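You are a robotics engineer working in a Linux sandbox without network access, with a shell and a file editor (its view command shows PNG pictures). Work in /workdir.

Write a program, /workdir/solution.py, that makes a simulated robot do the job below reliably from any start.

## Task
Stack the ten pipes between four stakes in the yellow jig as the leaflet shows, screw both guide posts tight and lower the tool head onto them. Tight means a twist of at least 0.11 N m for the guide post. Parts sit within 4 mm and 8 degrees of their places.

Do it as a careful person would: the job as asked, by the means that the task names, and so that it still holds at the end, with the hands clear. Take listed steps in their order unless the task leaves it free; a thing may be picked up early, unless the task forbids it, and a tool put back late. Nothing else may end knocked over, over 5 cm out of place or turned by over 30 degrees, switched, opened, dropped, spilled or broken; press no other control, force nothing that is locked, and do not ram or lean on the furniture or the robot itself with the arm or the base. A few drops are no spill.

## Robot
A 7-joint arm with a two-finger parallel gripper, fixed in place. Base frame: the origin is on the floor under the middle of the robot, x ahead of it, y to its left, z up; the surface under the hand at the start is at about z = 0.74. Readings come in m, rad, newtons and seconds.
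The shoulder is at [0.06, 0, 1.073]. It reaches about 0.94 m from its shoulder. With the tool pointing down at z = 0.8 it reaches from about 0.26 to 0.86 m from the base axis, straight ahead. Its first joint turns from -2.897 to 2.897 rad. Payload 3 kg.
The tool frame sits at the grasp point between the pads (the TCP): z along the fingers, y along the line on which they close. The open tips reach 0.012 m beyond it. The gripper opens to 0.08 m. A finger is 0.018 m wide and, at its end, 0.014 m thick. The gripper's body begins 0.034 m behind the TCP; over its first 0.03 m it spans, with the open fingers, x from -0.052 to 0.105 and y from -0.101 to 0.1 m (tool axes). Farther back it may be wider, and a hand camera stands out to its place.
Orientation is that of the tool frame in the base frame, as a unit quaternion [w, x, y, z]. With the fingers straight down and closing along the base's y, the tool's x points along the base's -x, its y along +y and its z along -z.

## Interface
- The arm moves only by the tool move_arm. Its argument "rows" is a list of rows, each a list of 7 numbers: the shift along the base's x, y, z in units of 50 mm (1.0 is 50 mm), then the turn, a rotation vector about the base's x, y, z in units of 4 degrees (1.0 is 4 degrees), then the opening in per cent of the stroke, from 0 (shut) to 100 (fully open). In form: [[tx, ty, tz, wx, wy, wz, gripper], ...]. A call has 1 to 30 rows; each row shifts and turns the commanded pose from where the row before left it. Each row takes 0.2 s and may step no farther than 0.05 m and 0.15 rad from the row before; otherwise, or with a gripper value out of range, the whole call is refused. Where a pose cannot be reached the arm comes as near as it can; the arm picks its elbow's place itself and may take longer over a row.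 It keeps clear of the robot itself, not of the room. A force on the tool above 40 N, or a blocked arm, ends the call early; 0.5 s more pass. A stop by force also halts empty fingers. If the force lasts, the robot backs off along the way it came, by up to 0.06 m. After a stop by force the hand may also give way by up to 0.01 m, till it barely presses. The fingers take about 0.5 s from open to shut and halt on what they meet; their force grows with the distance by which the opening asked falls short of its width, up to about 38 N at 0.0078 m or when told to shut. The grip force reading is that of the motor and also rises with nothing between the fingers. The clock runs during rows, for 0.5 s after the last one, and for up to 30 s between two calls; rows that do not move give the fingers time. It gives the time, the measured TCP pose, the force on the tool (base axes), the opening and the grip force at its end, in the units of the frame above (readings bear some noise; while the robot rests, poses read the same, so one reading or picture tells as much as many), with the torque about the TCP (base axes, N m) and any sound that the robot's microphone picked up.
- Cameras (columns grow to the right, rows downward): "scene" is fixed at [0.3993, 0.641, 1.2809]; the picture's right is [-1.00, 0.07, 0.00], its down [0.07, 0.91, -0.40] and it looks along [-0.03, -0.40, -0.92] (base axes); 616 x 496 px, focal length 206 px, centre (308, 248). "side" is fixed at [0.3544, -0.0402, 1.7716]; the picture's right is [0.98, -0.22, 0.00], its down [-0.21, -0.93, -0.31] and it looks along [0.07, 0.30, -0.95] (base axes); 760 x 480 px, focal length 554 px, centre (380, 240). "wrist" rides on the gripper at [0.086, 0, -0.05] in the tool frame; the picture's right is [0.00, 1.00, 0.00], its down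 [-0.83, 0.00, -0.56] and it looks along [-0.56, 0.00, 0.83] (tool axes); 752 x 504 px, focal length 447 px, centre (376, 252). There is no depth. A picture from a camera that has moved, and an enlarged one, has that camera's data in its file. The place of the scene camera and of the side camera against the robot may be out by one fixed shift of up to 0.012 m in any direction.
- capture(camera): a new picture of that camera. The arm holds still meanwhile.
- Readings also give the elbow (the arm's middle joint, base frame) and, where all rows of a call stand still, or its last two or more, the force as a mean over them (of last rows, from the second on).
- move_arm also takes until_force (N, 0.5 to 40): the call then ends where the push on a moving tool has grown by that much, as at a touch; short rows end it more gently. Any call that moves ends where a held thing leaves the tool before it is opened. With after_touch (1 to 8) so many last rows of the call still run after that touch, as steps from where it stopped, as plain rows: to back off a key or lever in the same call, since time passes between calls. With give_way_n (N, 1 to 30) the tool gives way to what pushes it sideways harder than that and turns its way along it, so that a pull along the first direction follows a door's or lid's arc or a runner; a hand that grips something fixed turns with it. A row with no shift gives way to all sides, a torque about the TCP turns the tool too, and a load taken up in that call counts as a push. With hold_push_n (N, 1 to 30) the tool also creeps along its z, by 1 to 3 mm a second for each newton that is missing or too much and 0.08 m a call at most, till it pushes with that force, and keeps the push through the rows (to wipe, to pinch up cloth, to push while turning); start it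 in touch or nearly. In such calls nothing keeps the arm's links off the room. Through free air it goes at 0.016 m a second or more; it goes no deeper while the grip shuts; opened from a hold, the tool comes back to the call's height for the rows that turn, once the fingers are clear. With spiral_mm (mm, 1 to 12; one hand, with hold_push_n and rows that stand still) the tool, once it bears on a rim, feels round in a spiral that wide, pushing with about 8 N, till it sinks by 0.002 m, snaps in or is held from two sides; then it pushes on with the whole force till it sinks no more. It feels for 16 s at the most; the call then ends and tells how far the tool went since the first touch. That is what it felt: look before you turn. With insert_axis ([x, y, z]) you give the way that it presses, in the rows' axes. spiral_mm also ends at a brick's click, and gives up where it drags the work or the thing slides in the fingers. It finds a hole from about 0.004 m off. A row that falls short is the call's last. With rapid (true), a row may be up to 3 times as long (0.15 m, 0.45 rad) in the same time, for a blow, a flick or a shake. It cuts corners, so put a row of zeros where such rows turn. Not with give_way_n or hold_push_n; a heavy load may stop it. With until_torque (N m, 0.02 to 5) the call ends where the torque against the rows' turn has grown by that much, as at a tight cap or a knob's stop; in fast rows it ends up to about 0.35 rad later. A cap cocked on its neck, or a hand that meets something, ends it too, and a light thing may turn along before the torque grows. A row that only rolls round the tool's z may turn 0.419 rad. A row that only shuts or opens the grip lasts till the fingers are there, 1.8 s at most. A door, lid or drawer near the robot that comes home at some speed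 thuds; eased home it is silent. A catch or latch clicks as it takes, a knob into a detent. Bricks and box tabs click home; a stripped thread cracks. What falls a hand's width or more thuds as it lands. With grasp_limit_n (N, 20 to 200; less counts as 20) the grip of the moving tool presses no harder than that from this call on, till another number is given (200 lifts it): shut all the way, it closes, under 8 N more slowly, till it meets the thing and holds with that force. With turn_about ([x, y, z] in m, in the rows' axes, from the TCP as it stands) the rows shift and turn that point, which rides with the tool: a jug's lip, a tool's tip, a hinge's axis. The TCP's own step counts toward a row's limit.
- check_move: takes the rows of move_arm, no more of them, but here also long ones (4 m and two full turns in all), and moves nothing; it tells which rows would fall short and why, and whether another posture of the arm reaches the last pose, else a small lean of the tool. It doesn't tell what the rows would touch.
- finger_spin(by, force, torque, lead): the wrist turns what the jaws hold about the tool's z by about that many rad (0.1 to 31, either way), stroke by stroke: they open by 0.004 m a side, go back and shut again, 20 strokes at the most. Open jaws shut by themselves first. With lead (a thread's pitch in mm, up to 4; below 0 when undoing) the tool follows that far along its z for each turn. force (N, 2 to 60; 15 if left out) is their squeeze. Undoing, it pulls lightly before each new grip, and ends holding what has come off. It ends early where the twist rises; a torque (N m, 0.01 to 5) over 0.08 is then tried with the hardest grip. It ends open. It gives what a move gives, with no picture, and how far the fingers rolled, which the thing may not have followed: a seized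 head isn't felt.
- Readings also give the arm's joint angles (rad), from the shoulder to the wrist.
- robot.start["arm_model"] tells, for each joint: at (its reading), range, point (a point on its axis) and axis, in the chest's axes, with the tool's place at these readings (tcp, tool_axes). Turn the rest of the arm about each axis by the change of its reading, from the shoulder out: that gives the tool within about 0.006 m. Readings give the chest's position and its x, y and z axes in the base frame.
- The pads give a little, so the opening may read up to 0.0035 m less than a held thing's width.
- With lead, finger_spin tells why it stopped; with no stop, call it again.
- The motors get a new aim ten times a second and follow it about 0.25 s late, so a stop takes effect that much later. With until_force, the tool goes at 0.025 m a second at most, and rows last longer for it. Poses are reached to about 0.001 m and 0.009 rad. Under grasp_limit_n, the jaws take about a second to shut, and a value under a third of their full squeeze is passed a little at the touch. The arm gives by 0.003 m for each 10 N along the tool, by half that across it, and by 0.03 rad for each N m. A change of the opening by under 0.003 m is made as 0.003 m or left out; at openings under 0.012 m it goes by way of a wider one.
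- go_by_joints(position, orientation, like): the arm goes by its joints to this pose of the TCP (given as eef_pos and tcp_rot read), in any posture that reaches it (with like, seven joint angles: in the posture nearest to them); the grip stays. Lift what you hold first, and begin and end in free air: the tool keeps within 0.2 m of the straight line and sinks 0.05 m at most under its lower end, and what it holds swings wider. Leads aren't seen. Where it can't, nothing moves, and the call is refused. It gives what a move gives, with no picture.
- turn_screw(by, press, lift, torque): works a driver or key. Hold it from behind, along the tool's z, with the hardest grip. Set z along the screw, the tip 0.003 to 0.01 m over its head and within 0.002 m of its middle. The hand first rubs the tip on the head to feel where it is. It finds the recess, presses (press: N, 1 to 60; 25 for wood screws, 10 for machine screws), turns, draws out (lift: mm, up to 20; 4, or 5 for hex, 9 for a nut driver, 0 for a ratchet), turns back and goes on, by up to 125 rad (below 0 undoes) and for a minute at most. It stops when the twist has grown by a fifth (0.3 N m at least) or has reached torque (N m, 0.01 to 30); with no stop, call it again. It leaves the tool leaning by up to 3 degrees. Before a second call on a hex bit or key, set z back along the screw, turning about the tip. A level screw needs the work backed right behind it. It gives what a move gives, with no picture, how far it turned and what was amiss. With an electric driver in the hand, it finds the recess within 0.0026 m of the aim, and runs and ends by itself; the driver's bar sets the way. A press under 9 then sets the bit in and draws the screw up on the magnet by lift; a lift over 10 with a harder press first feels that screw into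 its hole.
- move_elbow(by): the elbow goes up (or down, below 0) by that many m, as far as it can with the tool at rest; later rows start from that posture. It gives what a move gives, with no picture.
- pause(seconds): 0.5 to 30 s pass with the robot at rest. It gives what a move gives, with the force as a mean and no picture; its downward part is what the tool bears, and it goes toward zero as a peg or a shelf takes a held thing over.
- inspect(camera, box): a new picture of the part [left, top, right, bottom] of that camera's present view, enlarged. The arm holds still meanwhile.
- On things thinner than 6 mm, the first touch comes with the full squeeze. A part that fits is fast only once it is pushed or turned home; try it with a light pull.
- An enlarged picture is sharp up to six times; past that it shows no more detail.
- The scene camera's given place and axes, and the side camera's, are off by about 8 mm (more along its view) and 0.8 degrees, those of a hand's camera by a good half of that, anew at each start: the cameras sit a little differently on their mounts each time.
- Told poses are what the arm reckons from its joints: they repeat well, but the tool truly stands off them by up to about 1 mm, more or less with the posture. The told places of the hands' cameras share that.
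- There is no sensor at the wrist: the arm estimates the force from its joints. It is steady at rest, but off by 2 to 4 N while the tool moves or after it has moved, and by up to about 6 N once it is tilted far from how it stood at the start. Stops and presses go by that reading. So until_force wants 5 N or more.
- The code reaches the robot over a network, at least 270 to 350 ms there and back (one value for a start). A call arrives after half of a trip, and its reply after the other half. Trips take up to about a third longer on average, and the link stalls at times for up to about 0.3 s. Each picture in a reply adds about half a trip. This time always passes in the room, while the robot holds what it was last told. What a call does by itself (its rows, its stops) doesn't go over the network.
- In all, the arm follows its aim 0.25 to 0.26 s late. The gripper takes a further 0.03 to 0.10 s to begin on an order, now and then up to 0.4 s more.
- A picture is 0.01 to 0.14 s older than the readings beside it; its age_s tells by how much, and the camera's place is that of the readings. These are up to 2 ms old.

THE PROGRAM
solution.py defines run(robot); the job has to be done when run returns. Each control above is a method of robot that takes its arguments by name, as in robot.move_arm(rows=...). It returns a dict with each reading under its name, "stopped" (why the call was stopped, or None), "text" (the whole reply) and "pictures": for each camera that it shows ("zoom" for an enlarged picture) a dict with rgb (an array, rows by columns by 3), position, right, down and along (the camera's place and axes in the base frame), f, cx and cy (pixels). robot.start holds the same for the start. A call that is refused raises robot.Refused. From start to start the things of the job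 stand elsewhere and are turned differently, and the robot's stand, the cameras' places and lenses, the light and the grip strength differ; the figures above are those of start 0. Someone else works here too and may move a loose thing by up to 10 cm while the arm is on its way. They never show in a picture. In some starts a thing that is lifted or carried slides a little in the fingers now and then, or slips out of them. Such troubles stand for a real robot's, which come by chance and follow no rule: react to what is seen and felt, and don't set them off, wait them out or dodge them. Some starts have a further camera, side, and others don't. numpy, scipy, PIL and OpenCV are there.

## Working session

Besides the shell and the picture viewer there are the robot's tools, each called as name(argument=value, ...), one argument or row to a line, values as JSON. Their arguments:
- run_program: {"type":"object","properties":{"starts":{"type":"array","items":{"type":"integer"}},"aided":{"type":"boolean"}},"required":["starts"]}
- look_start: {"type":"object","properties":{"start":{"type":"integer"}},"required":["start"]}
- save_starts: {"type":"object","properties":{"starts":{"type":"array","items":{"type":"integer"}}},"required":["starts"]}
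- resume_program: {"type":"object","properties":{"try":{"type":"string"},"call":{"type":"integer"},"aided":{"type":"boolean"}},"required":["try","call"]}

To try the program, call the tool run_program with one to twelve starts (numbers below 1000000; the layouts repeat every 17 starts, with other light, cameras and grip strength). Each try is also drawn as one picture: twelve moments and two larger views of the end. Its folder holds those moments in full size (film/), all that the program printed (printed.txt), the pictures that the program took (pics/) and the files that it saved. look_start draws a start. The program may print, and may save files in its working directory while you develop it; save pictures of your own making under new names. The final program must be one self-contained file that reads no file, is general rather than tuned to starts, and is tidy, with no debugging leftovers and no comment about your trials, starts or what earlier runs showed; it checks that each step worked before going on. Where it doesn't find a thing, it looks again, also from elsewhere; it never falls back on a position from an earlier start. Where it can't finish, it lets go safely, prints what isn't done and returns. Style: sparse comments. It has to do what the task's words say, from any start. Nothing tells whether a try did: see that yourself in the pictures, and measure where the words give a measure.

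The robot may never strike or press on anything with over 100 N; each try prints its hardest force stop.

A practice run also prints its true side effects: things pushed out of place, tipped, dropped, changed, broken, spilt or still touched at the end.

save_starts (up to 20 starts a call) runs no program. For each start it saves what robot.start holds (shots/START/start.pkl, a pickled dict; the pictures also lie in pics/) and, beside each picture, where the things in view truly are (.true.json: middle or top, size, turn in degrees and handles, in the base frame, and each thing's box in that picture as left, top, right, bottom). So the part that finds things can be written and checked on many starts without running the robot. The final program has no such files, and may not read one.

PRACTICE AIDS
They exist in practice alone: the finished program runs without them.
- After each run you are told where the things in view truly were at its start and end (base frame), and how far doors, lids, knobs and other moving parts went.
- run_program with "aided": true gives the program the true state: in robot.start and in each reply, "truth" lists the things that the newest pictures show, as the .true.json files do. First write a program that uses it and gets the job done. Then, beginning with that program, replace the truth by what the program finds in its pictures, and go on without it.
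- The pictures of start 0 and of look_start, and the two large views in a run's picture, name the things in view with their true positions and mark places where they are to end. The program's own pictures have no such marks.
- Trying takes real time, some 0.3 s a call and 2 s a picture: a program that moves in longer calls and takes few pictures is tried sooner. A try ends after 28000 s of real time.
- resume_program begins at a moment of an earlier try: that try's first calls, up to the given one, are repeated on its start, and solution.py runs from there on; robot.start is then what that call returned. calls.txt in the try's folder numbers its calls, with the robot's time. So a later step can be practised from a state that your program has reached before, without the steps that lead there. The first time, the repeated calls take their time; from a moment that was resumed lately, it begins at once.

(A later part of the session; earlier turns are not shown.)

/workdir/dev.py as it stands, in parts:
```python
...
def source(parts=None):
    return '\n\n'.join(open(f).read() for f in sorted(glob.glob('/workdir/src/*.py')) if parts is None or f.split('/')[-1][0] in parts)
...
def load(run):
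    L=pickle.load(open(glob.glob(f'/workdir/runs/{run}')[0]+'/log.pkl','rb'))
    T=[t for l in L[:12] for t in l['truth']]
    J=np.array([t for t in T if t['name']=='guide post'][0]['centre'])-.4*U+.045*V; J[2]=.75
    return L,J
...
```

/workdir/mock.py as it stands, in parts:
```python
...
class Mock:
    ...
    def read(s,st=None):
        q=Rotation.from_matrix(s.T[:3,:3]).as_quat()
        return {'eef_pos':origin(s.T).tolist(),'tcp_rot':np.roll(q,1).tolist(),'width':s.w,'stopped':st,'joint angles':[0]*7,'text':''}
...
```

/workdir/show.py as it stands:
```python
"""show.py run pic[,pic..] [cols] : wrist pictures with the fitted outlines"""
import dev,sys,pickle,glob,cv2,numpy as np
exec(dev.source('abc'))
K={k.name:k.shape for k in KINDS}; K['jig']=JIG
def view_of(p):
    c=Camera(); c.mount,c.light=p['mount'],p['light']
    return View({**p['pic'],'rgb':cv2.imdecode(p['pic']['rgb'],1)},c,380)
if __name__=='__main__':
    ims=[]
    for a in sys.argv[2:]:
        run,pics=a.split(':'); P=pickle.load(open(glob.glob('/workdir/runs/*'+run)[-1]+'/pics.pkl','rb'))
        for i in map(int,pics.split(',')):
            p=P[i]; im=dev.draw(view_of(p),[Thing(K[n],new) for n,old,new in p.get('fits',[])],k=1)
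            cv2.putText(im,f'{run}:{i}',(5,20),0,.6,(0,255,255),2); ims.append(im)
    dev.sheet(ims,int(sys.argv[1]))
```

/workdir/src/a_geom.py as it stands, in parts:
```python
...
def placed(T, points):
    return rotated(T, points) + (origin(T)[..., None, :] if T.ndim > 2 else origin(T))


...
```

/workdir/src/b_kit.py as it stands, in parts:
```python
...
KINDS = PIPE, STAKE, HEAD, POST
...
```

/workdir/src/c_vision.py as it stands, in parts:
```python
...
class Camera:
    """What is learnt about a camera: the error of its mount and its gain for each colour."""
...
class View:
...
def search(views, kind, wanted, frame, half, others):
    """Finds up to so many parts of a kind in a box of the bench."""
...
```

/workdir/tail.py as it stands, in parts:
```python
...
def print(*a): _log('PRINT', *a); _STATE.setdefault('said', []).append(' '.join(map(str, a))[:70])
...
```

run_program(
  starts=[304,305,306,307,308,309,310,311,312,313,314,315],
  aided=true,
)

```text
start 304: the program ran to its end; ended at 853 s after 330 calls; force stops 0; side effects: none; picture: runs/012_start304/film.png
truly, at the start (base frame, m): short pipe middle [0.168, 0.52, 0.771], turned 45.0 degrees; short pipe middle [0.539, 0.15, 0.771], turned 45.0 degrees; short pipe middle [0.212, 0.568, 0.771], turned 45.0 degrees; short pipe middle [0.58, 0.199, 0.771], turned 45.0 degrees; short pipe middle [0.254, 0.616, 0.771], turned 45.0 degrees; short pipe middle [0.626, 0.243, 0.771], turned 45.0 degrees; short pipe middle [0.301, 0.659, 0.771], turned 45.0 degrees; short pipe middle [0.669, 0.291, 0.771], turned 45.0 degrees; short pipe middle [0.344, 0.707, 0.771], turned 45.0 degrees; short pipe middle [0.721, 0.329, 0.771], turned 45.0 degrees; blue stake middle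 [0.101, 0.652, 0.783], turned -45.0 degrees; blue stake middle [0.14, 0.691, 0.783], turned -45.0 degrees; blue stake middle [0.179, 0.73, 0.783], turned -45.0 degrees; blue stake middle [0.218, 0.769, 0.783], turned -45.0 degrees; red tool head middle [0.354, 0.284, 0.783], turned -48.0 degrees; guide post middle [0.693, 0.113, 0.854], turned -45.0 degrees
truly, at the end (base frame, m): short pipe middle [0.483, 0.386, 0.79], turned -45.0 degrees; short pipe middle [0.451, 0.409, 0.79], turned -45.0 degrees; short pipe middle [0.428, 0.441, 0.79], turned -45.0 degrees; short pipe middle [0.401, 0.469, 0.79], turned -45.0 degrees; short pipe middle [0.469, 0.4, 0.818], turned -45.0 degrees; short pipe middle [0.443, 0.429, 0.818], turned -45.0 degrees; short pipe middle [0.414, 0.455, 0.818], turned -45.0 degrees; short pipe middle [0.455, 0.413, 0.845], turned -45.0 degrees; short pipe middle [0.428, 0.441, 0.845], turned -45.0 degrees; short pipe middle [0.442, 0.427, 0.872], turned -45.0 degrees; blue stake middle [0.533, 0.401, 0.789], turned -90.0 degrees; blue stake middle [0.415, 0.518, 0.789], turned -65.0 degrees; blue stake middle [0.469, 0.337, 0.789], turned -75.0 degrees; blue stake middle [0.352, 0.455, 0.789], turned -44.0 degrees; red tool head middle [0.442, 0.428, 0.94], turned -45.0 degrees; guide post middle [0.354, 0.515, 0.862], turned 1.0 degrees
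['Done: the stack is built, the posts are tight, the head is on.', '10 pipe 6.8 4 stake 0.7 1 head 0.3 1 post 0.5']

start 305: the program ran to its end; ended at 870 s after 331 calls; force stops 0; side effects: none; picture: runs/012_start305/film.png
truly, at the start (base frame, m): short pipe middle [0.204, 0.485, 0.771], turned 45.0 degrees; short pipe middle [0.574, 0.114, 0.771], turned 45.0 degrees; short pipe middle [0.247, 0.532, 0.771], turned 45.0 degrees; short pipe middle [0.616, 0.163, 0.771], turned 45.0 degrees; short pipe middle [0.289, 0.581, 0.771], turned 45.0 degrees; short pipe middle [0.662, 0.208, 0.771], turned 45.0 degrees; short pipe middle [0.337, 0.624, 0.771], turned 45.0 degrees; short pipe middle [0.705, 0.256, 0.771], turned 45.0 degrees; short pipe middle [0.379, 0.671, 0.771], turned 45.0 degrees; short pipe middle [0.757, 0.294, 0.771], turned 45.0 degrees; blue stake middle [0.136, 0.617, 0.783], turned -45.0 degrees; blue stake middle [0.175, 0.656, 0.783], turned -45.0 degrees; blue stake middle [0.214, 0.695, 0.783], turned -45.0 degrees; blue stake middle [0.253, 0.734, 0.783], turned -45.0 degrees; red tool head middle [0.404, 0.312, 0.783], turned 144.0 degrees; guide post middle [0.728, 0.078, 0.854], turned -45.0 degrees
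truly, at the end (base frame, m): short pipe middle [0.518, 0.351, 0.79], turned -45.0 degrees; short pipe middle [0.49, 0.378, 0.791], turned -45.0 degrees; short pipe middle [0.464, 0.407, 0.79], turned -45.0 degrees; short pipe middle [0.436, 0.433, 0.79], turned -45.0 degrees; short pipe middle [0.505, 0.365, 0.818], turned -45.0 degrees; short pipe middle [0.478, 0.393, 0.818], turned -45.0 degrees; short pipe middle [0.45, 0.42, 0.818], turned -45.0 degrees; short pipe middle [0.491, 0.378, 0.845], turned -45.0 degrees; short pipe middle [0.464, 0.406, 0.845], turned -45.0 degrees; short pipe middle [0.478, 0.392, 0.873], turned -45.0 degrees; blue stake middle [0.568, 0.366, 0.789], turned -105.0 degrees; blue stake middle [0.451, 0.483, 0.789], turned -75.0 degrees; blue stake middle [0.504, 0.302, 0.789], turned -91.0 degrees; blue stake middle [0.387, 0.419, 0.789], turned -75.0 degrees; red tool head middle [0.477, 0.392, 0.94], turned 135.0 degrees; guide post middle [0.39, 0.48, 0.862], turned 15.0 degrees
['Done: the stack is built, the posts are tight, the head is on.', '10 pipe 1.5 4 stake 0.9 1 head 0.7 1 post 0.8']

start 306: the program ran to its end; ended at 827 s after 333 calls; force stops 0; side effects: none; picture: runs/012_start306/film.png
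truly, at the start (base frame, m): short pipe middle [0.204, 0.414, 0.771], turned 45.0 degrees; short pipe middle [0.574, 0.044, 0.771], turned 45.0 degrees; short pipe middle [0.247, 0.462, 0.771], turned 45.0 degrees; short pipe middle [0.616, 0.093, 0.771], turned 45.0 degrees; short pipe middle [0.289, 0.51, 0.771], turned 45.0 degrees; short pipe middle [0.662, 0.137, 0.771], turned 45.0 degrees; short pipe middle [0.337, 0.553, 0.771], turned 45.0 degrees; short pipe middle [0.705, 0.185, 0.771], turned 45.0 degrees; short pipe middle [0.379, 0.601, 0.771], turned 45.0 degrees; short pipe middle [0.757, 0.223, 0.771], turned 45.0 degrees; blue stake middle [0.136, 0.546, 0.783], turned -45.0 degrees; blue stake middle [0.175, 0.585, 0.783], turned -45.0 degrees; blue stake middle [0.214, 0.624, 0.783], turned -45.0 degrees; blue stake middle [0.253, 0.663, 0.783], turned -45.0 degrees; red tool head middle [0.371, 0.22, 0.783], turned -44.0 degrees; guide post middle [0.728, 0.007, 0.854], turned -45.0 degrees
truly, at the end (base frame, m): short pipe middle [0.518, 0.28, 0.79], turned -45.0 degrees; short pipe middle [0.492, 0.309, 0.79], turned -45.0 degrees; short pipe middle [0.464, 0.336, 0.791], turned -45.0 degrees; short pipe middle [0.436, 0.363, 0.79], turned -45.0 degrees; short pipe middle [0.505, 0.295, 0.818], turned -45.0 degrees; short pipe middle [0.478, 0.322, 0.818], turned -45.0 degrees; short pipe middle [0.45, 0.35, 0.818], turned -45.0 degrees; short pipe middle [0.491, 0.308, 0.845], turned -45.0 degrees; short pipe middle [0.464, 0.336, 0.845], turned -45.0 degrees; short pipe middle [0.478, 0.322, 0.872], turned -45.0 degrees; blue stake middle [0.568, 0.295, 0.789], turned -91.0 degrees; blue stake middle [0.45, 0.413, 0.789], turned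 -75.0 degrees; blue stake middle [0.504, 0.231, 0.789], turned -90.0 degrees; blue stake middle [0.387, 0.349, 0.789], turned -75.0 degrees; red tool head middle [0.477, 0.321, 0.94], turned -45.0 degrees; guide post middle [0.39, 0.409, 0.862], turned 0.0 degrees
['Done: the stack is built, the posts are tight, the head is on.', '10 pipe 1.7 4 stake 0.8 1 head 0.7 1 post 0.8']

start 307: the program ran to its end; ended at 942 s after 359 calls; force stops 0; side effects: none; picture: runs/012_start307/film.png
truly, at the start (base frame, m): short pipe middle [0.274, 0.485, 0.771], turned 45.0 degrees; short pipe middle [0.645, 0.114, 0.771], turned 45.0 degrees; short pipe middle [0.318, 0.532, 0.771], turned 45.0 degrees; short pipe middle [0.686, 0.163, 0.771], turned 45.0 degrees; short pipe middle [0.36, 0.581, 0.771], turned 45.0 degrees; short pipe middle [0.732, 0.208, 0.771], turned 45.0 degrees; short pipe middle [0.407, 0.624, 0.771], turned 45.0 degrees; short pipe middle [0.775, 0.256, 0.771], turned 45.0 degrees; short pipe middle [0.45, 0.671, 0.771], turned 45.0 degrees; short pipe middle [0.827, 0.294, 0.771], turned 45.0 degrees; blue stake middle [0.207, 0.617, 0.783], turned -45.0 degrees; blue stake middle [0.246, 0.656, 0.783], turned -45.0 degrees; blue stake middle [0.285, 0.695, 0.783], turned -45.0 degrees; blue stake middle [0.324, 0.734, 0.783], turned -45.0 degrees; red tool head middle [0.455, 0.294, 0.783], turned -49.0 degrees; guide post middle [0.799, 0.078, 0.854], turned -45.0 degrees
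truly, at the end (base frame, m): short pipe middle [0.561, 0.378, 0.79], turned -45.0 degrees; short pipe middle [0.589, 0.352, 0.79], turned -45.0 degrees; short pipe middle [0.506, 0.433, 0.79], turned -45.0 degrees; short pipe middle [0.531, 0.403, 0.79], turned -45.0 degrees; short pipe middle [0.548, 0.392, 0.818], turned -45.0 degrees; short pipe middle [0.576, 0.365, 0.818], turned -45.0 degrees; short pipe middle [0.562, 0.378, 0.845], turned -45.0 degrees; short pipe middle [0.52, 0.42, 0.818], turned -45.0 degrees; short pipe middle [0.548, 0.392, 0.872], turned -45.0 degrees; short pipe middle [0.534, 0.406, 0.845], turned -45.0 degrees; blue stake middle [0.638, 0.366, 0.789], turned -90.0 degrees; blue stake middle [0.521, 0.483, 0.789], turned -75.0 degrees; blue stake middle [0.575, 0.302, 0.789], turned -90.0 degrees; blue stake middle [0.457, 0.419, 0.789], turned -75.0 degrees; red tool head middle [0.548, 0.392, 0.94], turned -45.0 degrees; guide post middle [0.46, 0.48, 0.862], turned 0.0 degrees
['Done: the stack is built, the posts are tight, the head is on.', '10 pipe 4.7 4 stake 0.7 1 head 0.7 1 post 0.5']

start 308: the program ran to its end; ended at 868 s after 336 calls; force stops 0; side effects: none; picture: runs/012_start308/film.png
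truly, at the start (base frame, m): short pipe middle [0.133, 0.485, 0.771], turned 45.0 degrees; short pipe middle [0.504, 0.114, 0.771], turned 45.0 degrees; short pipe middle [0.176, 0.532, 0.771], turned 45.0 degrees; short pipe middle [0.545, 0.163, 0.771], turned 45.0 degrees; short pipe middle [0.218, 0.581, 0.771], turned 45.0 degrees; short pipe middle [0.591, 0.208, 0.771], turned 45.0 degrees; short pipe middle [0.266, 0.624, 0.771], turned 45.0 degrees; short pipe middle [0.634, 0.256, 0.771], turned 45.0 degrees; short pipe middle [0.309, 0.671, 0.771], turned 45.0 degrees; short pipe middle [0.686, 0.294, 0.771], turned 45.0 degrees; blue stake middle [0.066, 0.617, 0.783], turned -45.0 degrees; blue stake middle [0.104, 0.656, 0.783], turned -45.0 degrees; blue stake middle [0.143, 0.695, 0.783], turned -45.0 degrees; blue stake middle [0.182, 0.734, 0.783], turned -45.0 degrees; red tool head middle [0.276, 0.296, 0.783], turned -50.0 degrees; guide post middle [0.658, 0.078, 0.854], turned -45.0 degrees
truly, at the end (base frame, m): short pipe middle [0.42, 0.379, 0.79], turned -45.0 degrees; short pipe middle [0.448, 0.351, 0.79], turned -45.0 degrees; short pipe middle [0.366, 0.433, 0.791], turned -45.0 degrees; short pipe middle [0.393, 0.406, 0.791], turned -45.0 degrees; short pipe middle [0.407, 0.393, 0.818], turned -45.0 degrees; short pipe middle [0.434, 0.365, 0.818], turned -45.0 degrees; short pipe middle [0.421, 0.379, 0.845], turned -45.0 degrees; short pipe middle [0.38, 0.42, 0.818], turned -45.0 degrees; short pipe middle [0.408, 0.393, 0.873], turned -45.0 degrees; short pipe middle [0.393, 0.406, 0.845], turned -45.0 degrees; blue stake middle [0.497, 0.366, 0.789], turned -90.0 degrees; blue stake middle [0.38, 0.483, 0.789], turned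 -75.0 degrees; blue stake middle [0.434, 0.302, 0.789], turned -90.0 degrees; blue stake middle [0.316, 0.419, 0.789], turned -60.0 degrees; red tool head middle [0.407, 0.392, 0.94], turned -45.0 degrees; guide post middle [0.319, 0.48, 0.862], turned 15.0 degrees
['Done: the stack is built, the posts are tight, the head is on.', '10 pipe 1.2 4 stake 0.7 1 head 0.7 1 post 0.5']

start 309: the program ran to its end; ended at 918 s after 355 calls; force stops 0; side effects: none; picture: runs/012_start309/film.png
truly, at the start (base frame, m): short pipe middle [0.274, 0.485, 0.771], turned 45.0 degrees; short pipe middle [0.645, 0.114, 0.771], turned 45.0 degrees; short pipe middle [0.318, 0.532, 0.771], turned 45.0 degrees; short pipe middle [0.686, 0.163, 0.771], turned 45.0 degrees; short pipe middle [0.36, 0.581, 0.771], turned 45.0 degrees; short pipe middle [0.732, 0.208, 0.771], turned 45.0 degrees; short pipe middle [0.407, 0.624, 0.771], turned 45.0 degrees; short pipe middle [0.775, 0.256, 0.771], turned 45.0 degrees; short pipe middle [0.45, 0.671, 0.771], turned 45.0 degrees; short pipe middle [0.827, 0.294, 0.771], turned 45.0 degrees; blue stake middle [0.207, 0.617, 0.783], turned -45.0 degrees; blue stake middle [0.246, 0.656, 0.783], turned -45.0 degrees; blue stake middle [0.285, 0.695, 0.783], turned -45.0 degrees; blue stake middle [0.324, 0.734, 0.783], turned -45.0 degrees; red tool head middle [0.447, 0.276, 0.783], turned -40.0 degrees; guide post middle [0.799, 0.078, 0.854], turned -45.0 degrees
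truly, at the end (base frame, m): short pipe middle [0.562, 0.379, 0.79], turned -45.0 degrees; short pipe middle [0.589, 0.351, 0.791], turned -45.0 degrees; short pipe middle [0.506, 0.433, 0.79], turned -45.0 degrees; short pipe middle [0.535, 0.407, 0.79], turned -45.0 degrees; short pipe middle [0.548, 0.393, 0.818], turned -45.0 degrees; short pipe middle [0.575, 0.365, 0.818], turned -45.0 degrees; short pipe middle [0.521, 0.42, 0.818], turned -45.0 degrees; short pipe middle [0.562, 0.379, 0.845], turned -45.0 degrees; short pipe middle [0.548, 0.393, 0.872], turned -45.0 degrees; short pipe middle [0.534, 0.406, 0.845], turned -45.0 degrees; blue stake middle [0.639, 0.365, 0.789], turned -91.0 degrees; blue stake middle [0.521, 0.483, 0.789], turned -75.0 degrees; blue stake middle [0.575, 0.302, 0.789], turned -90.0 degrees; blue stake middle [0.457, 0.419, 0.789], turned -76.0 degrees; red tool head middle [0.548, 0.393, 0.94], turned -45.0 degrees; guide post middle [0.46, 0.48, 0.862], turned 0.0 degrees
["Looking again: a pipe isn't where it should be.", "Looking again: a pipe isn't where it should be.", 'Done: the stack is built, the posts are tight, the head is on.', '10 pipe 1.2 4 stake 0.9 1 head 0.3 1 post 0.5']

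start 310: the program ran to its end; ended at 968 s after 381 calls; force stops 0; side effects: none; picture: runs/012_start310/film.png
truly, at the start (base frame, m): short pipe middle [0.239, 0.45, 0.771], turned 45.0 degrees; short pipe middle [0.61, 0.079, 0.771], turned 45.0 degrees; short pipe middle [0.282, 0.497, 0.771], turned 45.0 degrees; short pipe middle [0.651, 0.128, 0.771], turned 45.0 degrees; short pipe middle [0.324, 0.545, 0.771], turned 45.0 degrees; short pipe middle [0.697, 0.172, 0.771], turned 45.0 degrees; short pipe middle [0.372, 0.588, 0.771], turned 45.0 degrees; short pipe middle [0.74, 0.22, 0.771], turned 45.0 degrees; short pipe middle [0.415, 0.636, 0.771], turned 45.0 degrees; short pipe middle [0.792, 0.259, 0.771], turned 45.0 degrees; blue stake middle [0.172, 0.582, 0.783], turned -45.0 degrees; blue stake middle [0.21, 0.62, 0.783], turned -45.0 degrees; blue stake middle [0.249, 0.659, 0.783], turned -45.0 degrees; blue stake middle [0.288, 0.698, 0.783], turned -45.0 degrees; red tool head middle [0.386, 0.279, 0.783], turned -45.0 degrees; guide post middle [0.764, 0.042, 0.854], turned -45.0 degrees
truly, at the end (base frame, m): short pipe middle [0.553, 0.315, 0.79], turned -45.0 degrees; short pipe middle [0.526, 0.343, 0.79], turned -45.0 degrees; short pipe middle [0.499, 0.371, 0.79], turned -45.0 degrees; short pipe middle [0.472, 0.398, 0.79], turned -45.0 degrees; short pipe middle [0.54, 0.329, 0.818], turned -45.0 degrees; short pipe middle [0.513, 0.357, 0.818], turned -45.0 degrees; short pipe middle [0.486, 0.385, 0.818], turned -45.0 degrees; short pipe middle [0.529, 0.346, 0.845], turned -45.0 degrees; short pipe middle [0.499, 0.371, 0.845], turned -45.0 degrees; short pipe middle [0.515, 0.359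, 0.872], turned -45.0 degrees; blue stake middle [0.603, 0.33, 0.789], turned -90.0 degrees; blue stake middle [0.486, 0.448, 0.789], turned -76.0 degrees; blue stake middle [0.54, 0.266, 0.789], turned -91.0 degrees; blue stake middle [0.422, 0.384, 0.789], turned -76.0 degrees; red tool head middle [0.512, 0.357, 0.94], turned -45.0 degrees; guide post middle [0.425, 0.445, 0.862], turned 0.0 degrees
["Looking again: a pipe isn't where it should be.", "Looking again: a pipe isn't where it should be.", "Looking again: a pipe isn't where it should be.", "Looking again: a pipe isn't where it should be.", 'Done: the stack is built, the posts are tight, the head is on.', '10 pipe 3.8 4 stake 0.8 1 head 1.0 1 post 0.7']

start 311: the program ran to its end; ended at 832 s after 331 calls; force stops 0; side effects: none; picture: runs/012_start311/film.png
truly, at the start (base frame, m): short pipe middle [0.239, 0.52, 0.771], turned 45.0 degrees; short pipe middle [0.61, 0.15, 0.771], turned 45.0 degrees; short pipe middle [0.282, 0.568, 0.771], turned 45.0 degrees; short pipe middle [0.651, 0.199, 0.771], turned 45.0 degrees; short pipe middle [0.324, 0.616, 0.771], turned 45.0 degrees; short pipe middle [0.697, 0.243, 0.771], turned 45.0 degrees; short pipe middle [0.372, 0.659, 0.771], turned 45.0 degrees; short pipe middle [0.74, 0.291, 0.771], turned 45.0 degrees; short pipe middle [0.415, 0.707, 0.771], turned 45.0 degrees; short pipe middle [0.792, 0.33, 0.771], turned 45.0 degrees; blue stake middle [0.171, 0.652, 0.783], turned -45.0 degrees; blue stake middle [0.21, 0.691, 0.783], turned -45.0 degrees; blue stake middle [0.249, 0.73, 0.783], turned -45.0 degrees; blue stake middle [0.288, 0.769, 0.783], turned -45.0 degrees; red tool head middle [0.412,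 0.288, 0.783], turned -23.0 degrees; guide post middle [0.764, 0.113, 0.854], turned -45.0 degrees
truly, at the end (base frame, m): short pipe middle [0.527, 0.415, 0.791], turned -45.0 degrees; short pipe middle [0.554, 0.387, 0.791], turned -45.0 degrees; short pipe middle [0.499, 0.442, 0.79], turned -45.0 degrees; short pipe middle [0.474, 0.471, 0.791], turned -45.0 degrees; short pipe middle [0.512, 0.428, 0.818], turned -45.0 degrees; short pipe middle [0.541, 0.401, 0.818], turned -45.0 degrees; short pipe middle [0.486, 0.456, 0.818], turned -45.0 degrees; short pipe middle [0.527, 0.414, 0.845], turned -45.0 degrees; short pipe middle [0.5, 0.442, 0.845], turned -45.0 degrees; short pipe middle [0.513, 0.428, 0.873], turned -45.0 degrees; blue stake middle [0.603, 0.401, 0.789], turned -91.0 degrees; blue stake middle [0.486, 0.518, 0.789], turned -76.0 degrees; blue stake middle [0.539, 0.337, 0.789], turned -90.0 degrees; blue stake middle [0.422, 0.455, 0.789], turned -59.0 degrees; red tool head middle [0.512, 0.428, 0.94], turned -45.0 degrees; guide post middle [0.425, 0.515, 0.862], turned 1.0 degrees
['Done: the stack is built, the posts are tight, the head is on.', '10 pipe 3.2 4 stake 0.9 1 head 1.0 1 post 0.5']

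start 312: the program ran to its end; ended at 820 s after 332 calls; force stops 0; side effects: none; picture: runs/012_start312/film.png
truly, at the start (base frame, m): short pipe middle [0.204, 0.485, 0.771], turned 45.0 degrees; short pipe middle [0.574, 0.114, 0.771], turned 45.0 degrees; short pipe middle [0.247, 0.532, 0.771], turned 45.0 degrees; short pipe middle [0.616, 0.163, 0.771], turned 45.0 degrees; short pipe middle [0.289, 0.581, 0.771], turned 45.0 degrees; short pipe middle [0.662, 0.208, 0.771], turned 45.0 degrees; short pipe middle [0.337, 0.624, 0.771], turned 45.0 degrees; short pipe middle [0.705, 0.256, 0.771], turned 45.0 degrees; short pipe middle [0.379, 0.671, 0.771], turned 45.0 degrees; short pipe middle [0.757, 0.294, 0.771], turned 45.0 degrees; blue stake middle [0.136, 0.617, 0.783], turned -45.0 degrees; blue stake middle [0.175, 0.656, 0.783], turned -45.0 degrees; blue stake middle [0.214, 0.695, 0.783], turned -45.0 degrees; blue stake middle [0.253, 0.734, 0.783], turned -45.0 degrees; red tool head middle [0.395, 0.301, 0.783], turned -48.0 degrees; guide post middle [0.728, 0.078, 0.854], turned -45.0 degrees
truly, at the end (base frame, m): short pipe middle [0.518, 0.351, 0.79], turned -45.0 degrees; short pipe middle [0.491, 0.379, 0.791], turned -45.0 degrees; short pipe middle [0.464, 0.406, 0.791], turned -45.0 degrees; short pipe middle [0.436, 0.433, 0.791], turned -45.0 degrees; short pipe middle [0.505, 0.365, 0.818], turned -45.0 degrees; short pipe middle [0.477, 0.392, 0.818], turned -45.0 degrees; short pipe middle [0.45, 0.42, 0.818], turned -45.0 degrees; short pipe middle [0.491, 0.378, 0.845], turned -45.0 degrees; short pipe middle [0.464, 0.406, 0.845], turned -45.0 degrees; short pipe middle [0.478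, 0.392, 0.873], turned -45.0 degrees; blue stake middle [0.568, 0.366, 0.789], turned -105.0 degrees; blue stake middle [0.45, 0.483, 0.789], turned -76.0 degrees; blue stake middle [0.504, 0.302, 0.789], turned -90.0 degrees; blue stake middle [0.387, 0.42, 0.789], turned -76.0 degrees; red tool head middle [0.478, 0.392, 0.94], turned -45.0 degrees; guide post middle [0.39, 0.48, 0.862], turned 16.0 degrees
['Done: the stack is built, the posts are tight, the head is on.', '10 pipe 1.3 4 stake 0.7 1 head 1.2 1 post 0.8']

start 313: the program ran to its end; ended at 851 s after 340 calls; force stops 0; side effects: none; picture: runs/012_start313/film.png
truly, at the start (base frame, m): short pipe middle [0.239, 0.52, 0.771], turned 45.0 degrees; short pipe middle [0.61, 0.15, 0.771], turned 45.0 degrees; short pipe middle [0.282, 0.568, 0.771], turned 45.0 degrees; short pipe middle [0.651, 0.199, 0.771], turned 45.0 degrees; short pipe middle [0.324, 0.616, 0.771], turned 45.0 degrees; short pipe middle [0.697, 0.243, 0.771], turned 45.0 degrees; short pipe middle [0.372, 0.659, 0.771], turned 45.0 degrees; short pipe middle [0.74, 0.291, 0.771], turned 45.0 degrees; short pipe middle [0.415, 0.707, 0.771], turned 45.0 degrees; short pipe middle [0.792, 0.33, 0.771], turned 45.0 degrees; blue stake middle [0.171, 0.652, 0.783], turned -45.0 degrees; blue stake middle [0.21, 0.691, 0.783], turned -45.0 degrees; blue stake middle [0.249, 0.73, 0.783], turned -45.0 degrees; blue stake middle [0.288, 0.769, 0.783], turned -45.0 degrees; red tool head middle [0.428, 0.324, 0.783], turned -41.0 degrees; guide post middle [0.764, 0.113, 0.854], turned -45.0 degrees
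truly, at the end (base frame, m): short pipe middle [0.554, 0.387, 0.79], turned -45.0 degrees; short pipe middle [0.527, 0.414, 0.79], turned -45.0 degrees; short pipe middle [0.499, 0.442, 0.79], turned -45.0 degrees; short pipe middle [0.472, 0.469, 0.79], turned -45.0 degrees; short pipe middle [0.54, 0.401, 0.818], turned -45.0 degrees; short pipe middle [0.513, 0.428, 0.818], turned -45.0 degrees; short pipe middle [0.486, 0.456, 0.818], turned -45.0 degrees; short pipe middle [0.527, 0.414, 0.845], turned -45.0 degrees; short pipe middle [0.5, 0.442, 0.845], turned -45.0 degrees; short pipe middle [0.513, 0.428, 0.872], turned -45.0 degrees; blue stake middle [0.603, 0.401, 0.789], turned -91.0 degrees; blue stake middle [0.486, 0.519, 0.789], turned -76.0 degrees; blue stake middle [0.54, 0.337, 0.789], turned -91.0 degrees; blue stake middle [0.422, 0.455, 0.789], turned -30.0 degrees; red tool head middle [0.513, 0.428, 0.94], turned -45.0 degrees; guide post middle [0.425, 0.515, 0.862], turned 1.0 degrees
["Looking again: a pipe isn't where it should be.", 'Done: the stack is built, the posts are tight, the head is on.', '10 pipe 1.1 4 stake 0.8 1 head 0.3 1 post 0.5']

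start 314: the program ran to its end; ended at 916 s after 348 calls; force stops 0; side effects: none; picture: runs/012_start314/film.png
truly, at the start (base frame, m): short pipe middle [0.168, 0.52, 0.771], turned 45.0 degrees; short pipe middle [0.539, 0.15, 0.771], turned 45.0 degrees; short pipe middle [0.212, 0.568, 0.771], turned 45.0 degrees; short pipe middle [0.58, 0.199, 0.771], turned 45.0 degrees; short pipe middle [0.254, 0.616, 0.771], turned 45.0 degrees; short pipe middle [0.626, 0.243, 0.771], turned 45.0 degrees; short pipe middle [0.301, 0.659, 0.771], turned 45.0 degrees; short pipe middle [0.669, 0.291, 0.771], turned 45.0 degrees; short pipe middle [0.344, 0.707, 0.771], turned 45.0 degrees; short pipe middle [0.721, 0.33, 0.771], turned 45.0 degrees; blue stake middle [0.101, 0.652, 0.783], turned -45.0 degrees; blue stake middle [0.14, 0.691, 0.783], turned -45.0 degrees; blue stake middle [0.179, 0.73, 0.783], turned -45.0 degrees; blue stake middle [0.217, 0.769, 0.783], turned -45.0 degrees; red tool head middle [0.326, 0.331, 0.783], turned -49.0 degrees; guide post middle [0.693, 0.113, 0.854], turned -45.0 degrees
truly, at the end (base frame, m): short pipe middle [0.455, 0.414, 0.791], turned -45.0 degrees; short pipe middle [0.483, 0.387, 0.791], turned -45.0 degrees; short pipe middle [0.401, 0.469, 0.791], turned -45.0 degrees; short pipe middle [0.429, 0.442, 0.79], turned -45.0 degrees; short pipe middle [0.442, 0.428, 0.818], turned -45.0 degrees; short pipe middle [0.47, 0.401, 0.818], turned -45.0 degrees; short pipe middle [0.456, 0.414, 0.845], turned -45.0 degrees; short pipe middle [0.414, 0.455, 0.818], turned -45.0 degrees; short pipe middle [0.442, 0.428, 0.873], turned -45.0 degrees; short pipe middle [0.428, 0.441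, 0.845], turned -45.0 degrees; blue stake middle [0.532, 0.401, 0.789], turned -90.0 degrees; blue stake middle [0.415, 0.518, 0.789], turned -75.0 degrees; blue stake middle [0.469, 0.338, 0.789], turned -76.0 degrees; blue stake middle [0.351, 0.455, 0.789], turned -61.0 degrees; red tool head middle [0.442, 0.428, 0.94], turned -45.0 degrees; guide post middle [0.354, 0.515, 0.862], turned 5.0 degrees
['Done: the stack is built, the posts are tight, the head is on.', '10 pipe 1.2 4 stake 0.9 1 head 0.3 1 post 0.5']

start 315: the program ran to its end; ended at 810 s after 330 calls; force stops 0; side effects: none; picture: runs/012_start315/film.png
truly, at the start (base frame, m): short pipe middle [0.274, 0.485, 0.771], turned 45.0 degrees; short pipe middle [0.645, 0.114, 0.771], turned 45.0 degrees; short pipe middle [0.318, 0.532, 0.771], turned 45.0 degrees; short pipe middle [0.687, 0.163, 0.771], turned 45.0 degrees; short pipe middle [0.36, 0.581, 0.771], turned 45.0 degrees; short pipe middle [0.732, 0.208, 0.771], turned 45.0 degrees; short pipe middle [0.407, 0.624, 0.771], turned 45.0 degrees; short pipe middle [0.775, 0.255, 0.771], turned 45.0 degrees; short pipe middle [0.45, 0.671, 0.771], turned 45.0 degrees; short pipe middle [0.827, 0.294, 0.771], turned 45.0 degrees; blue stake middle [0.207, 0.617, 0.783], turned -45.0 degrees; blue stake middle [0.246, 0.656, 0.783], turned -45.0 degrees; blue stake middle [0.285, 0.695, 0.783], turned -45.0 degrees; blue stake middle [0.324, 0.734, 0.783], turned -45.0 degrees; red tool head middle [0.468, 0.297, 0.783], turned 148.0 degrees; guide post middle [0.799, 0.078, 0.854], turned -45.0 degrees
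truly, at the end (base frame, m): short pipe middle [0.561, 0.378, 0.79], turned -45.0 degrees; short pipe middle [0.59, 0.352, 0.79], turned -45.0 degrees; short pipe middle [0.506, 0.433, 0.791], turned -45.0 degrees; short pipe middle [0.534, 0.405, 0.79], turned -45.0 degrees; short pipe middle [0.547, 0.391, 0.818], turned -45.0 degrees; short pipe middle [0.576, 0.365, 0.818], turned -45.0 degrees; short pipe middle [0.562, 0.379, 0.845], turned -45.0 degrees; short pipe middle [0.521, 0.419, 0.818], turned -45.0 degrees; short pipe middle [0.548, 0.392, 0.873], turned -45.0 degrees; short pipe middle [0.535, 0.406, 0.845], turned -45.0 degrees; blue stake middle [0.639, 0.366, 0.789], turned -90.0 degrees; blue stake middle [0.522, 0.483, 0.789], turned -75.0 degrees; blue stake middle [0.575, 0.302, 0.789], turned -91.0 degrees; blue stake middle [0.458, 0.419, 0.789], turned -76.0 degrees; red tool head middle [0.548, 0.392, 0.939], turned 135.0 degrees; guide post middle [0.46, 0.48, 0.862], turned 0.0 degrees
['Done: the stack is built, the posts are tight, the head is on.', '10 pipe 2.0 4 stake 0.9 1 head 1.2 1 post 0.5']
```

```bash
cd /workdir; for s in 304 307 310 311; do echo == $s; grep "inhand pipe\|align pipe 1\|END short\|PRINT\|search pipe" runs/012_start$s/log.txt | awk '/inhand/{getline n; print $0; print n}' | cut -c1-150 | python -c "
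import sys,re
L=sys.stdin.read().split('\n')
for a,b in zip(L[::2],L[1::2]):
    e=[float(x) for x in re.search(r'err \[(.*?)\]',a)[1].split()]; m=[float(x) for x in re.search(r'moved \[(.*?)\]',a)[1].split()]
    if max(map(abs,e+m))>1.9: print(a);print(b)
"; done; echo; grep -h "grip 0.01" runs/012*/log.txt | awk '{print int($4+.5)}' | uniq -c | awk '{printf $2" "}'; echo; grep -B1 PRINT runs/012*/log.txt | grep align | cut -c1-170; grep -c spiral runs/012*/log.txt
```

```text
== 304
 263.2    inhand pipe pic 27 0.23 n 1 w 0.0332 moved [ 0.2 -0.7  0. ] turn 0.9 err [-0.2  7.3  0.4]
 272.3    align pipe 1 pic 28 0.26 moved [-0.5  0.7  0. ] turn 0.0 err [0.3 8.4 0.2]
== 307
 390.9    inhand pipe pic 42 0.26 n 1 w 0.0331 moved [-0.3 -0.1  0. ] turn 0.2 err [-1.6  3.6  2.6]
 398.9    align pipe 1 pic 43 0.46 moved [ 0.4 -3.  -0.5] turn 0.3 err [-0.8  0.4 -0.4]
 448.3    inhand pipe pic 48 0.32 n 1 w 0.0331 moved [-0.1 -2.4 -0.1] turn 0.3 err [-1.3  0.1 -0.3]
 456.7    align pipe 1 pic 49 0.27 moved [ 0.1 -0.4 -0.1] turn 0.0 err [-0.3 -0.4 -0.4]
 477.5    inhand pipe pic 51 0.38 n 1 w 0.0331 moved [ 0.5 -0.   0.3] turn 1.2 err [-1.   0.4 -2. ]
 485.9    align pipe 1 pic 52 0.44 moved [-0.  -0.4 -0.5] turn 0.4 err [-0.9 -0.5 -0.8]
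== 310
 444.2    inhand pipe pic 51 0.33 n 1 w 0.0331 moved [-0.5  2.6  0.2] turn 0.4 err [-0.7  0.5 -0.8]
 452.3    align pipe 1 pic 52 0.27 moved [-1.2 -0.3 -0.1] turn 0.0 err [-0.5 -0.8 -0.4]
 473.4    inhand pipe pic 54 0.30 n 1 w 0.0331 moved [-0.3 -2.3 -0.1] turn 0.0 err [-0.5 -3.2 -0.9]
 481.5    align pipe 1 pic 55 0.20 moved [-1.3  0.  -0. ] turn 0.2 err [-1.2 -4.5  0.3]
 560.0    inhand pipe pic 64 0.29 n 1 w 0.0331 moved [-0.7  2.6  0. ] turn 0.4 err [-0.5  0.6  0.2]
 567.9    align pipe 1 pic 65 0.32 moved [-0.9 -0.2 -0. ] turn 0.1 err [ 0.1 -0.2  0.3]
== 311
 313.6    inhand pipe pic 33 0.17 n 31 w 0.033 moved [-0.1  0.6 -2.9] turn 6.2 err [ 0.  -4.1 -3.4]
 321.5    align pipe 1 pic 34 0.48 moved [0.8 3.6 0.1] turn 0.1 err [ 0.8  0.1 -0.8]

34 43 35 36 35 29 30 29 39 38 40 41 42 28 29 30 29 35 44 43 25 41 40 41 
runs/012_start304/log.txt- 847.3    align tool head 3 pic 68 0.55 moved [ 0.1 -0.1 -0.3] turn 0.2 err [ 0.6 -0.1 -2. ]
runs/012_start305/log.txt- 860.2    align tool head 3 pic 68 0.59 moved [ 0.6 -0.4 -0.2] turn 0.2 err [ 0.3 -0.2 -2. ]
runs/012_start306/log.txt- 817.7    align tool head 3 pic 68 0.57 moved [ 0.7  0.1 -0.7] turn 0.2 err [ 1.   2.  -2.8]
runs/012_start307/log.txt- 932.4    align stake 3 pic 80 0.33 moved [ 0.7 -0.3 -0.4] turn 0.2 err [ 0.1 -0.7 -0.3]
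runs/012_start308/log.txt- 863.3    align tool head 3 pic 71 0.55 moved [ 0.  -0.  -0.1] turn 0.2 err [-0.3 -0.2 -2.2]
runs/012_start309/log.txt- 345.7    align pipe 1 pic 37 0.20 moved [ 0.3 -0.4 -0. ] turn 0.1 err [-1.1  0.1 -0.3]
runs/012_start309/log.txt- 477.8    align pipe 1 pic 52 0.20 moved [ 0.3 -0.2 -0. ] turn 0.1 err [-1.4 -0.5  0.3]
runs/012_start309/log.txt- 907.7    align tool head 3 pic 77 0.58 moved [-0.4  0.  -0.8] turn 0.2 err [-2.  -0.2 -2.4]
runs/012_start310/log.txt- 330.1    align pipe 1 pic 37 0.20 moved [-0.9  0.3  0. ] turn 0.1 err [-0.6  0.5 -0.3]
runs/012_start310/log.txt- 481.5    align pipe 1 pic 55 0.20 moved [-1.3  0.  -0. ] turn 0.2 err [-1.2 -4.5  0.3]
runs/012_start310/log.txt- 510.7    align pipe 1 pic 59 0.19 moved [-0.8  0.4 -0. ] turn 1.2 err [-1.  -4.4  8.4]
runs/012_start310/log.txt- 597.5    align pipe 1 pic 68 0.19 moved [-0.8  0.  -0. ] turn 0.0 err [-0.3 -3.   0.9]
runs/012_start310/log.txt- 957.8    align tool head 3 pic 87 0.55 moved [ 0.7 -0.7 -0.3] turn 0.5 err [ 1.2 -0.4 -2.1]
runs/012_start311/log.txt- 821.7    align tool head 3 pic 68 0.59 moved [-0.1  0.1 -0.5] turn 0.1 err [ 0.3  0.3 -2.5]
runs/012_start312/log.txt- 810.0    align tool head 3 pic 68 0.58 moved [ 0.8 -0.4 -0.6] turn 0.1 err [-0.1 -0.6 -2.4]
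runs/012_start313/log.txt- 226.2    align pipe 1 pic 25 0.21 moved [-0.2  0.2 -0. ] turn 0.2 err [ 0.1 -0.4 -1. ]
runs/012_start313/log.txt- 840.9    align tool head 3 pic 71 0.59 moved [ 0.1  0.5 -0.9] turn 0.1 err [ 0.6 -0.2 -3. ]
runs/012_start314/log.txt- 910.7    align tool head 3 pic 77 0.58 moved [-0.3 -0.2 -0.3] turn 0.2 err [-1.2 -1.3 -2.4]
runs/012_start315/log.txt- 800.7    align tool head 3 pic 68 0.55 moved [-0.5 -0.7 -0.5] turn 0.6 err [-0.1 -0.  -1.5]
runs/012_start304/log.txt:1
runs/012_start305/log.txt:1
runs/012_start306/log.txt:0
runs/012_start307/log.txt:2
runs/012_start308/log.txt:0
runs/012_start309/log.txt:0
runs/012_start310/log.txt:0
runs/012_start311/log.txt:1
runs/012_start312/log.txt:1
runs/012_start313/log.txt:2
runs/012_start314/log.txt:0
runs/012_start315/log.txt:0
```

```bash
cd /workdir && for d in runs/012*; do echo -n "${d: -3} g=$(grep -m1 'grip 0.01' $d/log.txt | awk '{print $4}') "; grep finger_spin $d/log.txt | sed -E "s/.*'torque': ([0-9.]+).*w [0-9.]+ (the)?.*rolled: ([0-9.]+).*/\1:\3\2/" | tr '\n' ' '; echo; done; grep -h "inhand" runs/012*/log.txt | python -c "
import sys,re,numpy as np
R={}
for a in sys.stdin:
    e=[float(x) for x in re.search(r'err \[(.*?)\]',a)[1].split()]; m=[float(x) for x in re.search(r'moved \[(.*?)\]',a)[1].split()]
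    k=a.split()[2]; s=float(re.search(r'pic \d+ (\S+)',a)[1])
    if max(map(abs,e))<50: R.setdefault(k,[]).append(e+m+[s])
    if k!='pipe' and 2.3<max(map(abs,e+m))<50: print(a.strip())
np.set_printoptions(precision=2,suppress=True)
for k,v in R.items(): v=np.array(v); print(k,len(v),v.mean(0),v.std(0),v[:,-1].min())
"
```

```text
304 g=34.3 0.135:18.326 0.135:0.209the 0.17:0.035the 0.21:0.017the 0.135:18.151 0.135:0.384the 0.17:0.035the 0.21:0.035the 
305 g=43.1 0.135:18.326 0.135:0.733the 0.17:0.035the 0.21:0.384the 0.135:18.151 0.135:0.384the 0.17:0.035the 0.21:0.995 
306 g=35.4 0.135:18.151 0.135:0.908the 0.17:0.035the 0.21:0.995 0.135:18.326 0.135:0.716the 0.17:0.035the 0.21:0.995 
307 g=29.0 0.135:18.675 0.135:0.035the 0.17:0.035the 0.21:0.017the 0.135:18.675 0.135:0.035the 0.17:0.017the 0.21:0.035the 
308 g=38.5 0.135:18.326 0.135:0.192the 0.17:0.035the 0.21:0.855the 0.135:18.151 0.135:0.384the 0.17:0.035the 0.21:0.017the 
309 g=40.1 0.135:18.675 0.135:0.035the 0.17:0.035the 0.21:0.995 0.135:18.675 0.135:0.035the 0.17:0.035the 0.21:0.995 
310 g=41.4 0.135:18.151 0.135:0.908the 0.17:0.035the 0.21:0.995 0.135:18.326 0.135:0.209the 0.17:0.035the 0.21:0.995 
311 g=28.1 0.135:18.012the 0.17:0.035the 0.21:0.349the 0.135:18.675 0.135:0.035the 0.17:0.035the 0.21:0.995 
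312 g=34.7 0.135:18.029the 0.17:0.035the 0.21:0.035the 0.135:17.994the 0.17:0.297the 0.21:0.035the 
313 g=43.5 0.135:17.994the 0.17:0.017the 0.21:0.035the 0.135:18.675 0.135:0.035the 0.17:0.035the 0.21:0.995 
314 g=25.3 0.135:18.326 0.135:0.209the 0.17:0.035the 0.21:0.995 0.135:18.151 0.135:0.384the 0.17:0.035the 0.21:0.995 
315 g=41.2 0.135:18.675 0.135:0.035the 0.17:0.035the 0.21:0.035the 0.135:18.675 0.135:0.035the 0.17:0.035the 0.21:0.035the 
790.1    inhand tool head pic 64 0.36 n 1 w 0.0602 moved [-0.1  0.4  0.3] turn 0.3 err [-0.1  1.7 -2.4]
177.9    inhand stake pic 21 0.15 n 31 w 0.0116 moved [-0.6 -0.4 -2.6] turn 0.2 err [-0.6  0.3 -2.9]
206.8    inhand stake pic 24 0.11 n 31 w 0.0116 moved [-0.9 -0.7 -2.4] turn 0.5 err [-0.5 -0.2 -2.8]
stake 48 [-0.41  0.23 -1.14 -0.06 -0.34 -0.22  0.36] [0.68 0.63 0.64 0.31 0.35 0.49 0.07] 0.11
pipe 120 [-0.23  0.26 -0.64 -0.15 -0.18  0.05  0.36] [0.68 1.09 0.85 0.33 0.91 0.29 0.05] 0.17
guide 12 [-0.57  0.07 -0.67 -0.29  0.02  0.26  0.34] [0.48 0.62 0.51 0.36 0.32 0.17 0.03] 0.29
tool 12 [-0.33  0.31 -1.62 -0.15  0.12 -0.05  0.41] [0.53 0.73 0.38 0.3  0.19 0.3  0.02] 0.36
```

```bash
cd /workdir && cat > data.py <<'E'
import dev,sys,re,time,pickle,glob,cv2,numpy as np
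exec(dev.source('abc'))
np.set_printoptions(precision=1,suppress=True,linewidth=200)
K={k.name:k for k in KINDS}
def view_of(p,rows=380):
    c=Camera(); c.mount,c.light=p['mount'],p['light']
    return View({**p['pic'],'rgb':cv2.imdecode(p['pic']['rgb'],1)},c,rows)
def true_of(p,kind,T):
    c=placed(T,(kind.shape.low+kind.shape.high)/2)
    tr=[t for t in p['truth'] or [] if kind.name in t['name']]
    if not tr: return None,None
    t=min(tr,key=lambda t:np.linalg.norm(t['centre']-c)); return np.array(t['centre'])-c,t
def events(run):
    """(what, kind, pic, old, new, width, index): what is hover, held or placed"""
    P=pickle.load(open(run+'/pics.pkl','rb')); out=[]; state='hover'; w=None
    for l in open(run+'/log.txt'):
        if 'PLAN' in l or 'TIGHTEN' in l: state='hover'
        if 'PRINT' in l: state=None
        m=re.search(r' grip (0\.\d+)',l)
        if m: w=float(m[1]); state='held'
        m=re.search(r'(inhand|align) (stake|pipe|guide post|tool head)(?: 1)? pic (\d+) ',l)
        if m and state:
            i=int(m[3]); p=P[i]; n,old,new=p['fits'][0]
            what='held' if m[1]=='inhand' else state
            out.append((what,K[m[2]],p,old,new,w,i))
            state='placed' if what=='held' else None
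    return out
E
python - <<'E'
import os; os.chdir('/workdir'); exec(open('data.py').read())
for run in sorted(glob.glob('runs/012*')):
    for what,kind,p,old,new,w,i in events(run):
        if what=='held':
            e,t=true_of(p,kind,old)
            if e is not None and 2.4e-3<np.linalg.norm(e)<.05: print(run[-3:],i,kind.name,'true-expected in tool frame',e@p['tool'][:3,:3]*1000,t['tilt'],t['yaw'])
E
grep -l "inhand stake pic 21 0.15" runs/012*/log.txt; grep -h -v "rolled\|first touch" runs/012*/log.txt | grep -o "\['[a-zA-Z].*" | cut -c1-100| sort | uniq -c | sort -rn | head
```

```text
304 27 pipe true-expected in tool frame [ 8.  -0.4  0.4] 7 -45.0
305 18 stake true-expected in tool frame [ 1.2  0.1 -2.1] 0 -90.0
306 21 stake true-expected in tool frame [ 1.9  1.2 -1.6] 0 -75.0
306 24 pipe true-expected in tool frame [ 1.5  0.6 -1.9] 7 -45.0
306 27 pipe true-expected in tool frame [ 0.9  1.1 -2.3] 7 -45.0
306 30 pipe true-expected in tool frame [ 1.3  0.6 -2. ] 7 -45.0
306 33 pipe true-expected in tool frame [ 1.4 -0.9 -2.1] 20 -45.0
306 39 pipe true-expected in tool frame [ 1.7  0.6 -2. ] 7 -45.0
306 64 tool head true-expected in tool frame [ 1.3 -0.1 -2.7] 1 -45.0
307 42 pipe true-expected in tool frame [ 3.7 -1.2  2.5] 6 -45.0
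307 48 pipe true-expected in tool frame [ 2.5 -1.2 -0.2] 7 -45.0
307 51 pipe true-expected in tool frame [ 0.4 -1.5 -2.2] 7 -45.0
307 54 pipe true-expected in tool frame [-0.8 -1.5 -2. ] 6 -45.0
309 18 stake true-expected in tool frame [ 2.2 -1.2 -2.2] 0 -90.0
309 57 pipe true-expected in tool frame [ 0.5 -1.4 -2.2] 22 -45.0
309 73 tool head true-expected in tool frame [ 0.8 -1.6 -2.2] 0 -45.0
310 67 pipe true-expected in tool frame [-2.2  0.2 -1.2] 21 -45.0
311 33 pipe true-expected in tool frame [-4.7 -0.1 -0.5] 20 -45.0
312 45 pipe true-expected in tool frame [ 2.5 -0.2 -0.8] 7 -45.0
312 51 pipe true-expected in tool frame [ 1.5 -0.6 -2.1] 22 -45.0
314 51 pipe true-expected in tool frame [ 2.7 -0.1 -1.3] 8 -45.0
runs/012_start314/log.txt
```

```bash
cd /workdir && python show.py 3 012_start304:26,27,28 012_start310:54,55,59 012_start314:21,24 012_start311:33 && python -c "
import cv2; a=cv2.imread('/workdir/v/a.png'); cv2.imwrite('/workdir/v/a.png',cv2.resize(a,None,fx=.8,fy=.8,interpolation=cv2.INTER_AREA))"
```

```text
(no output)
```

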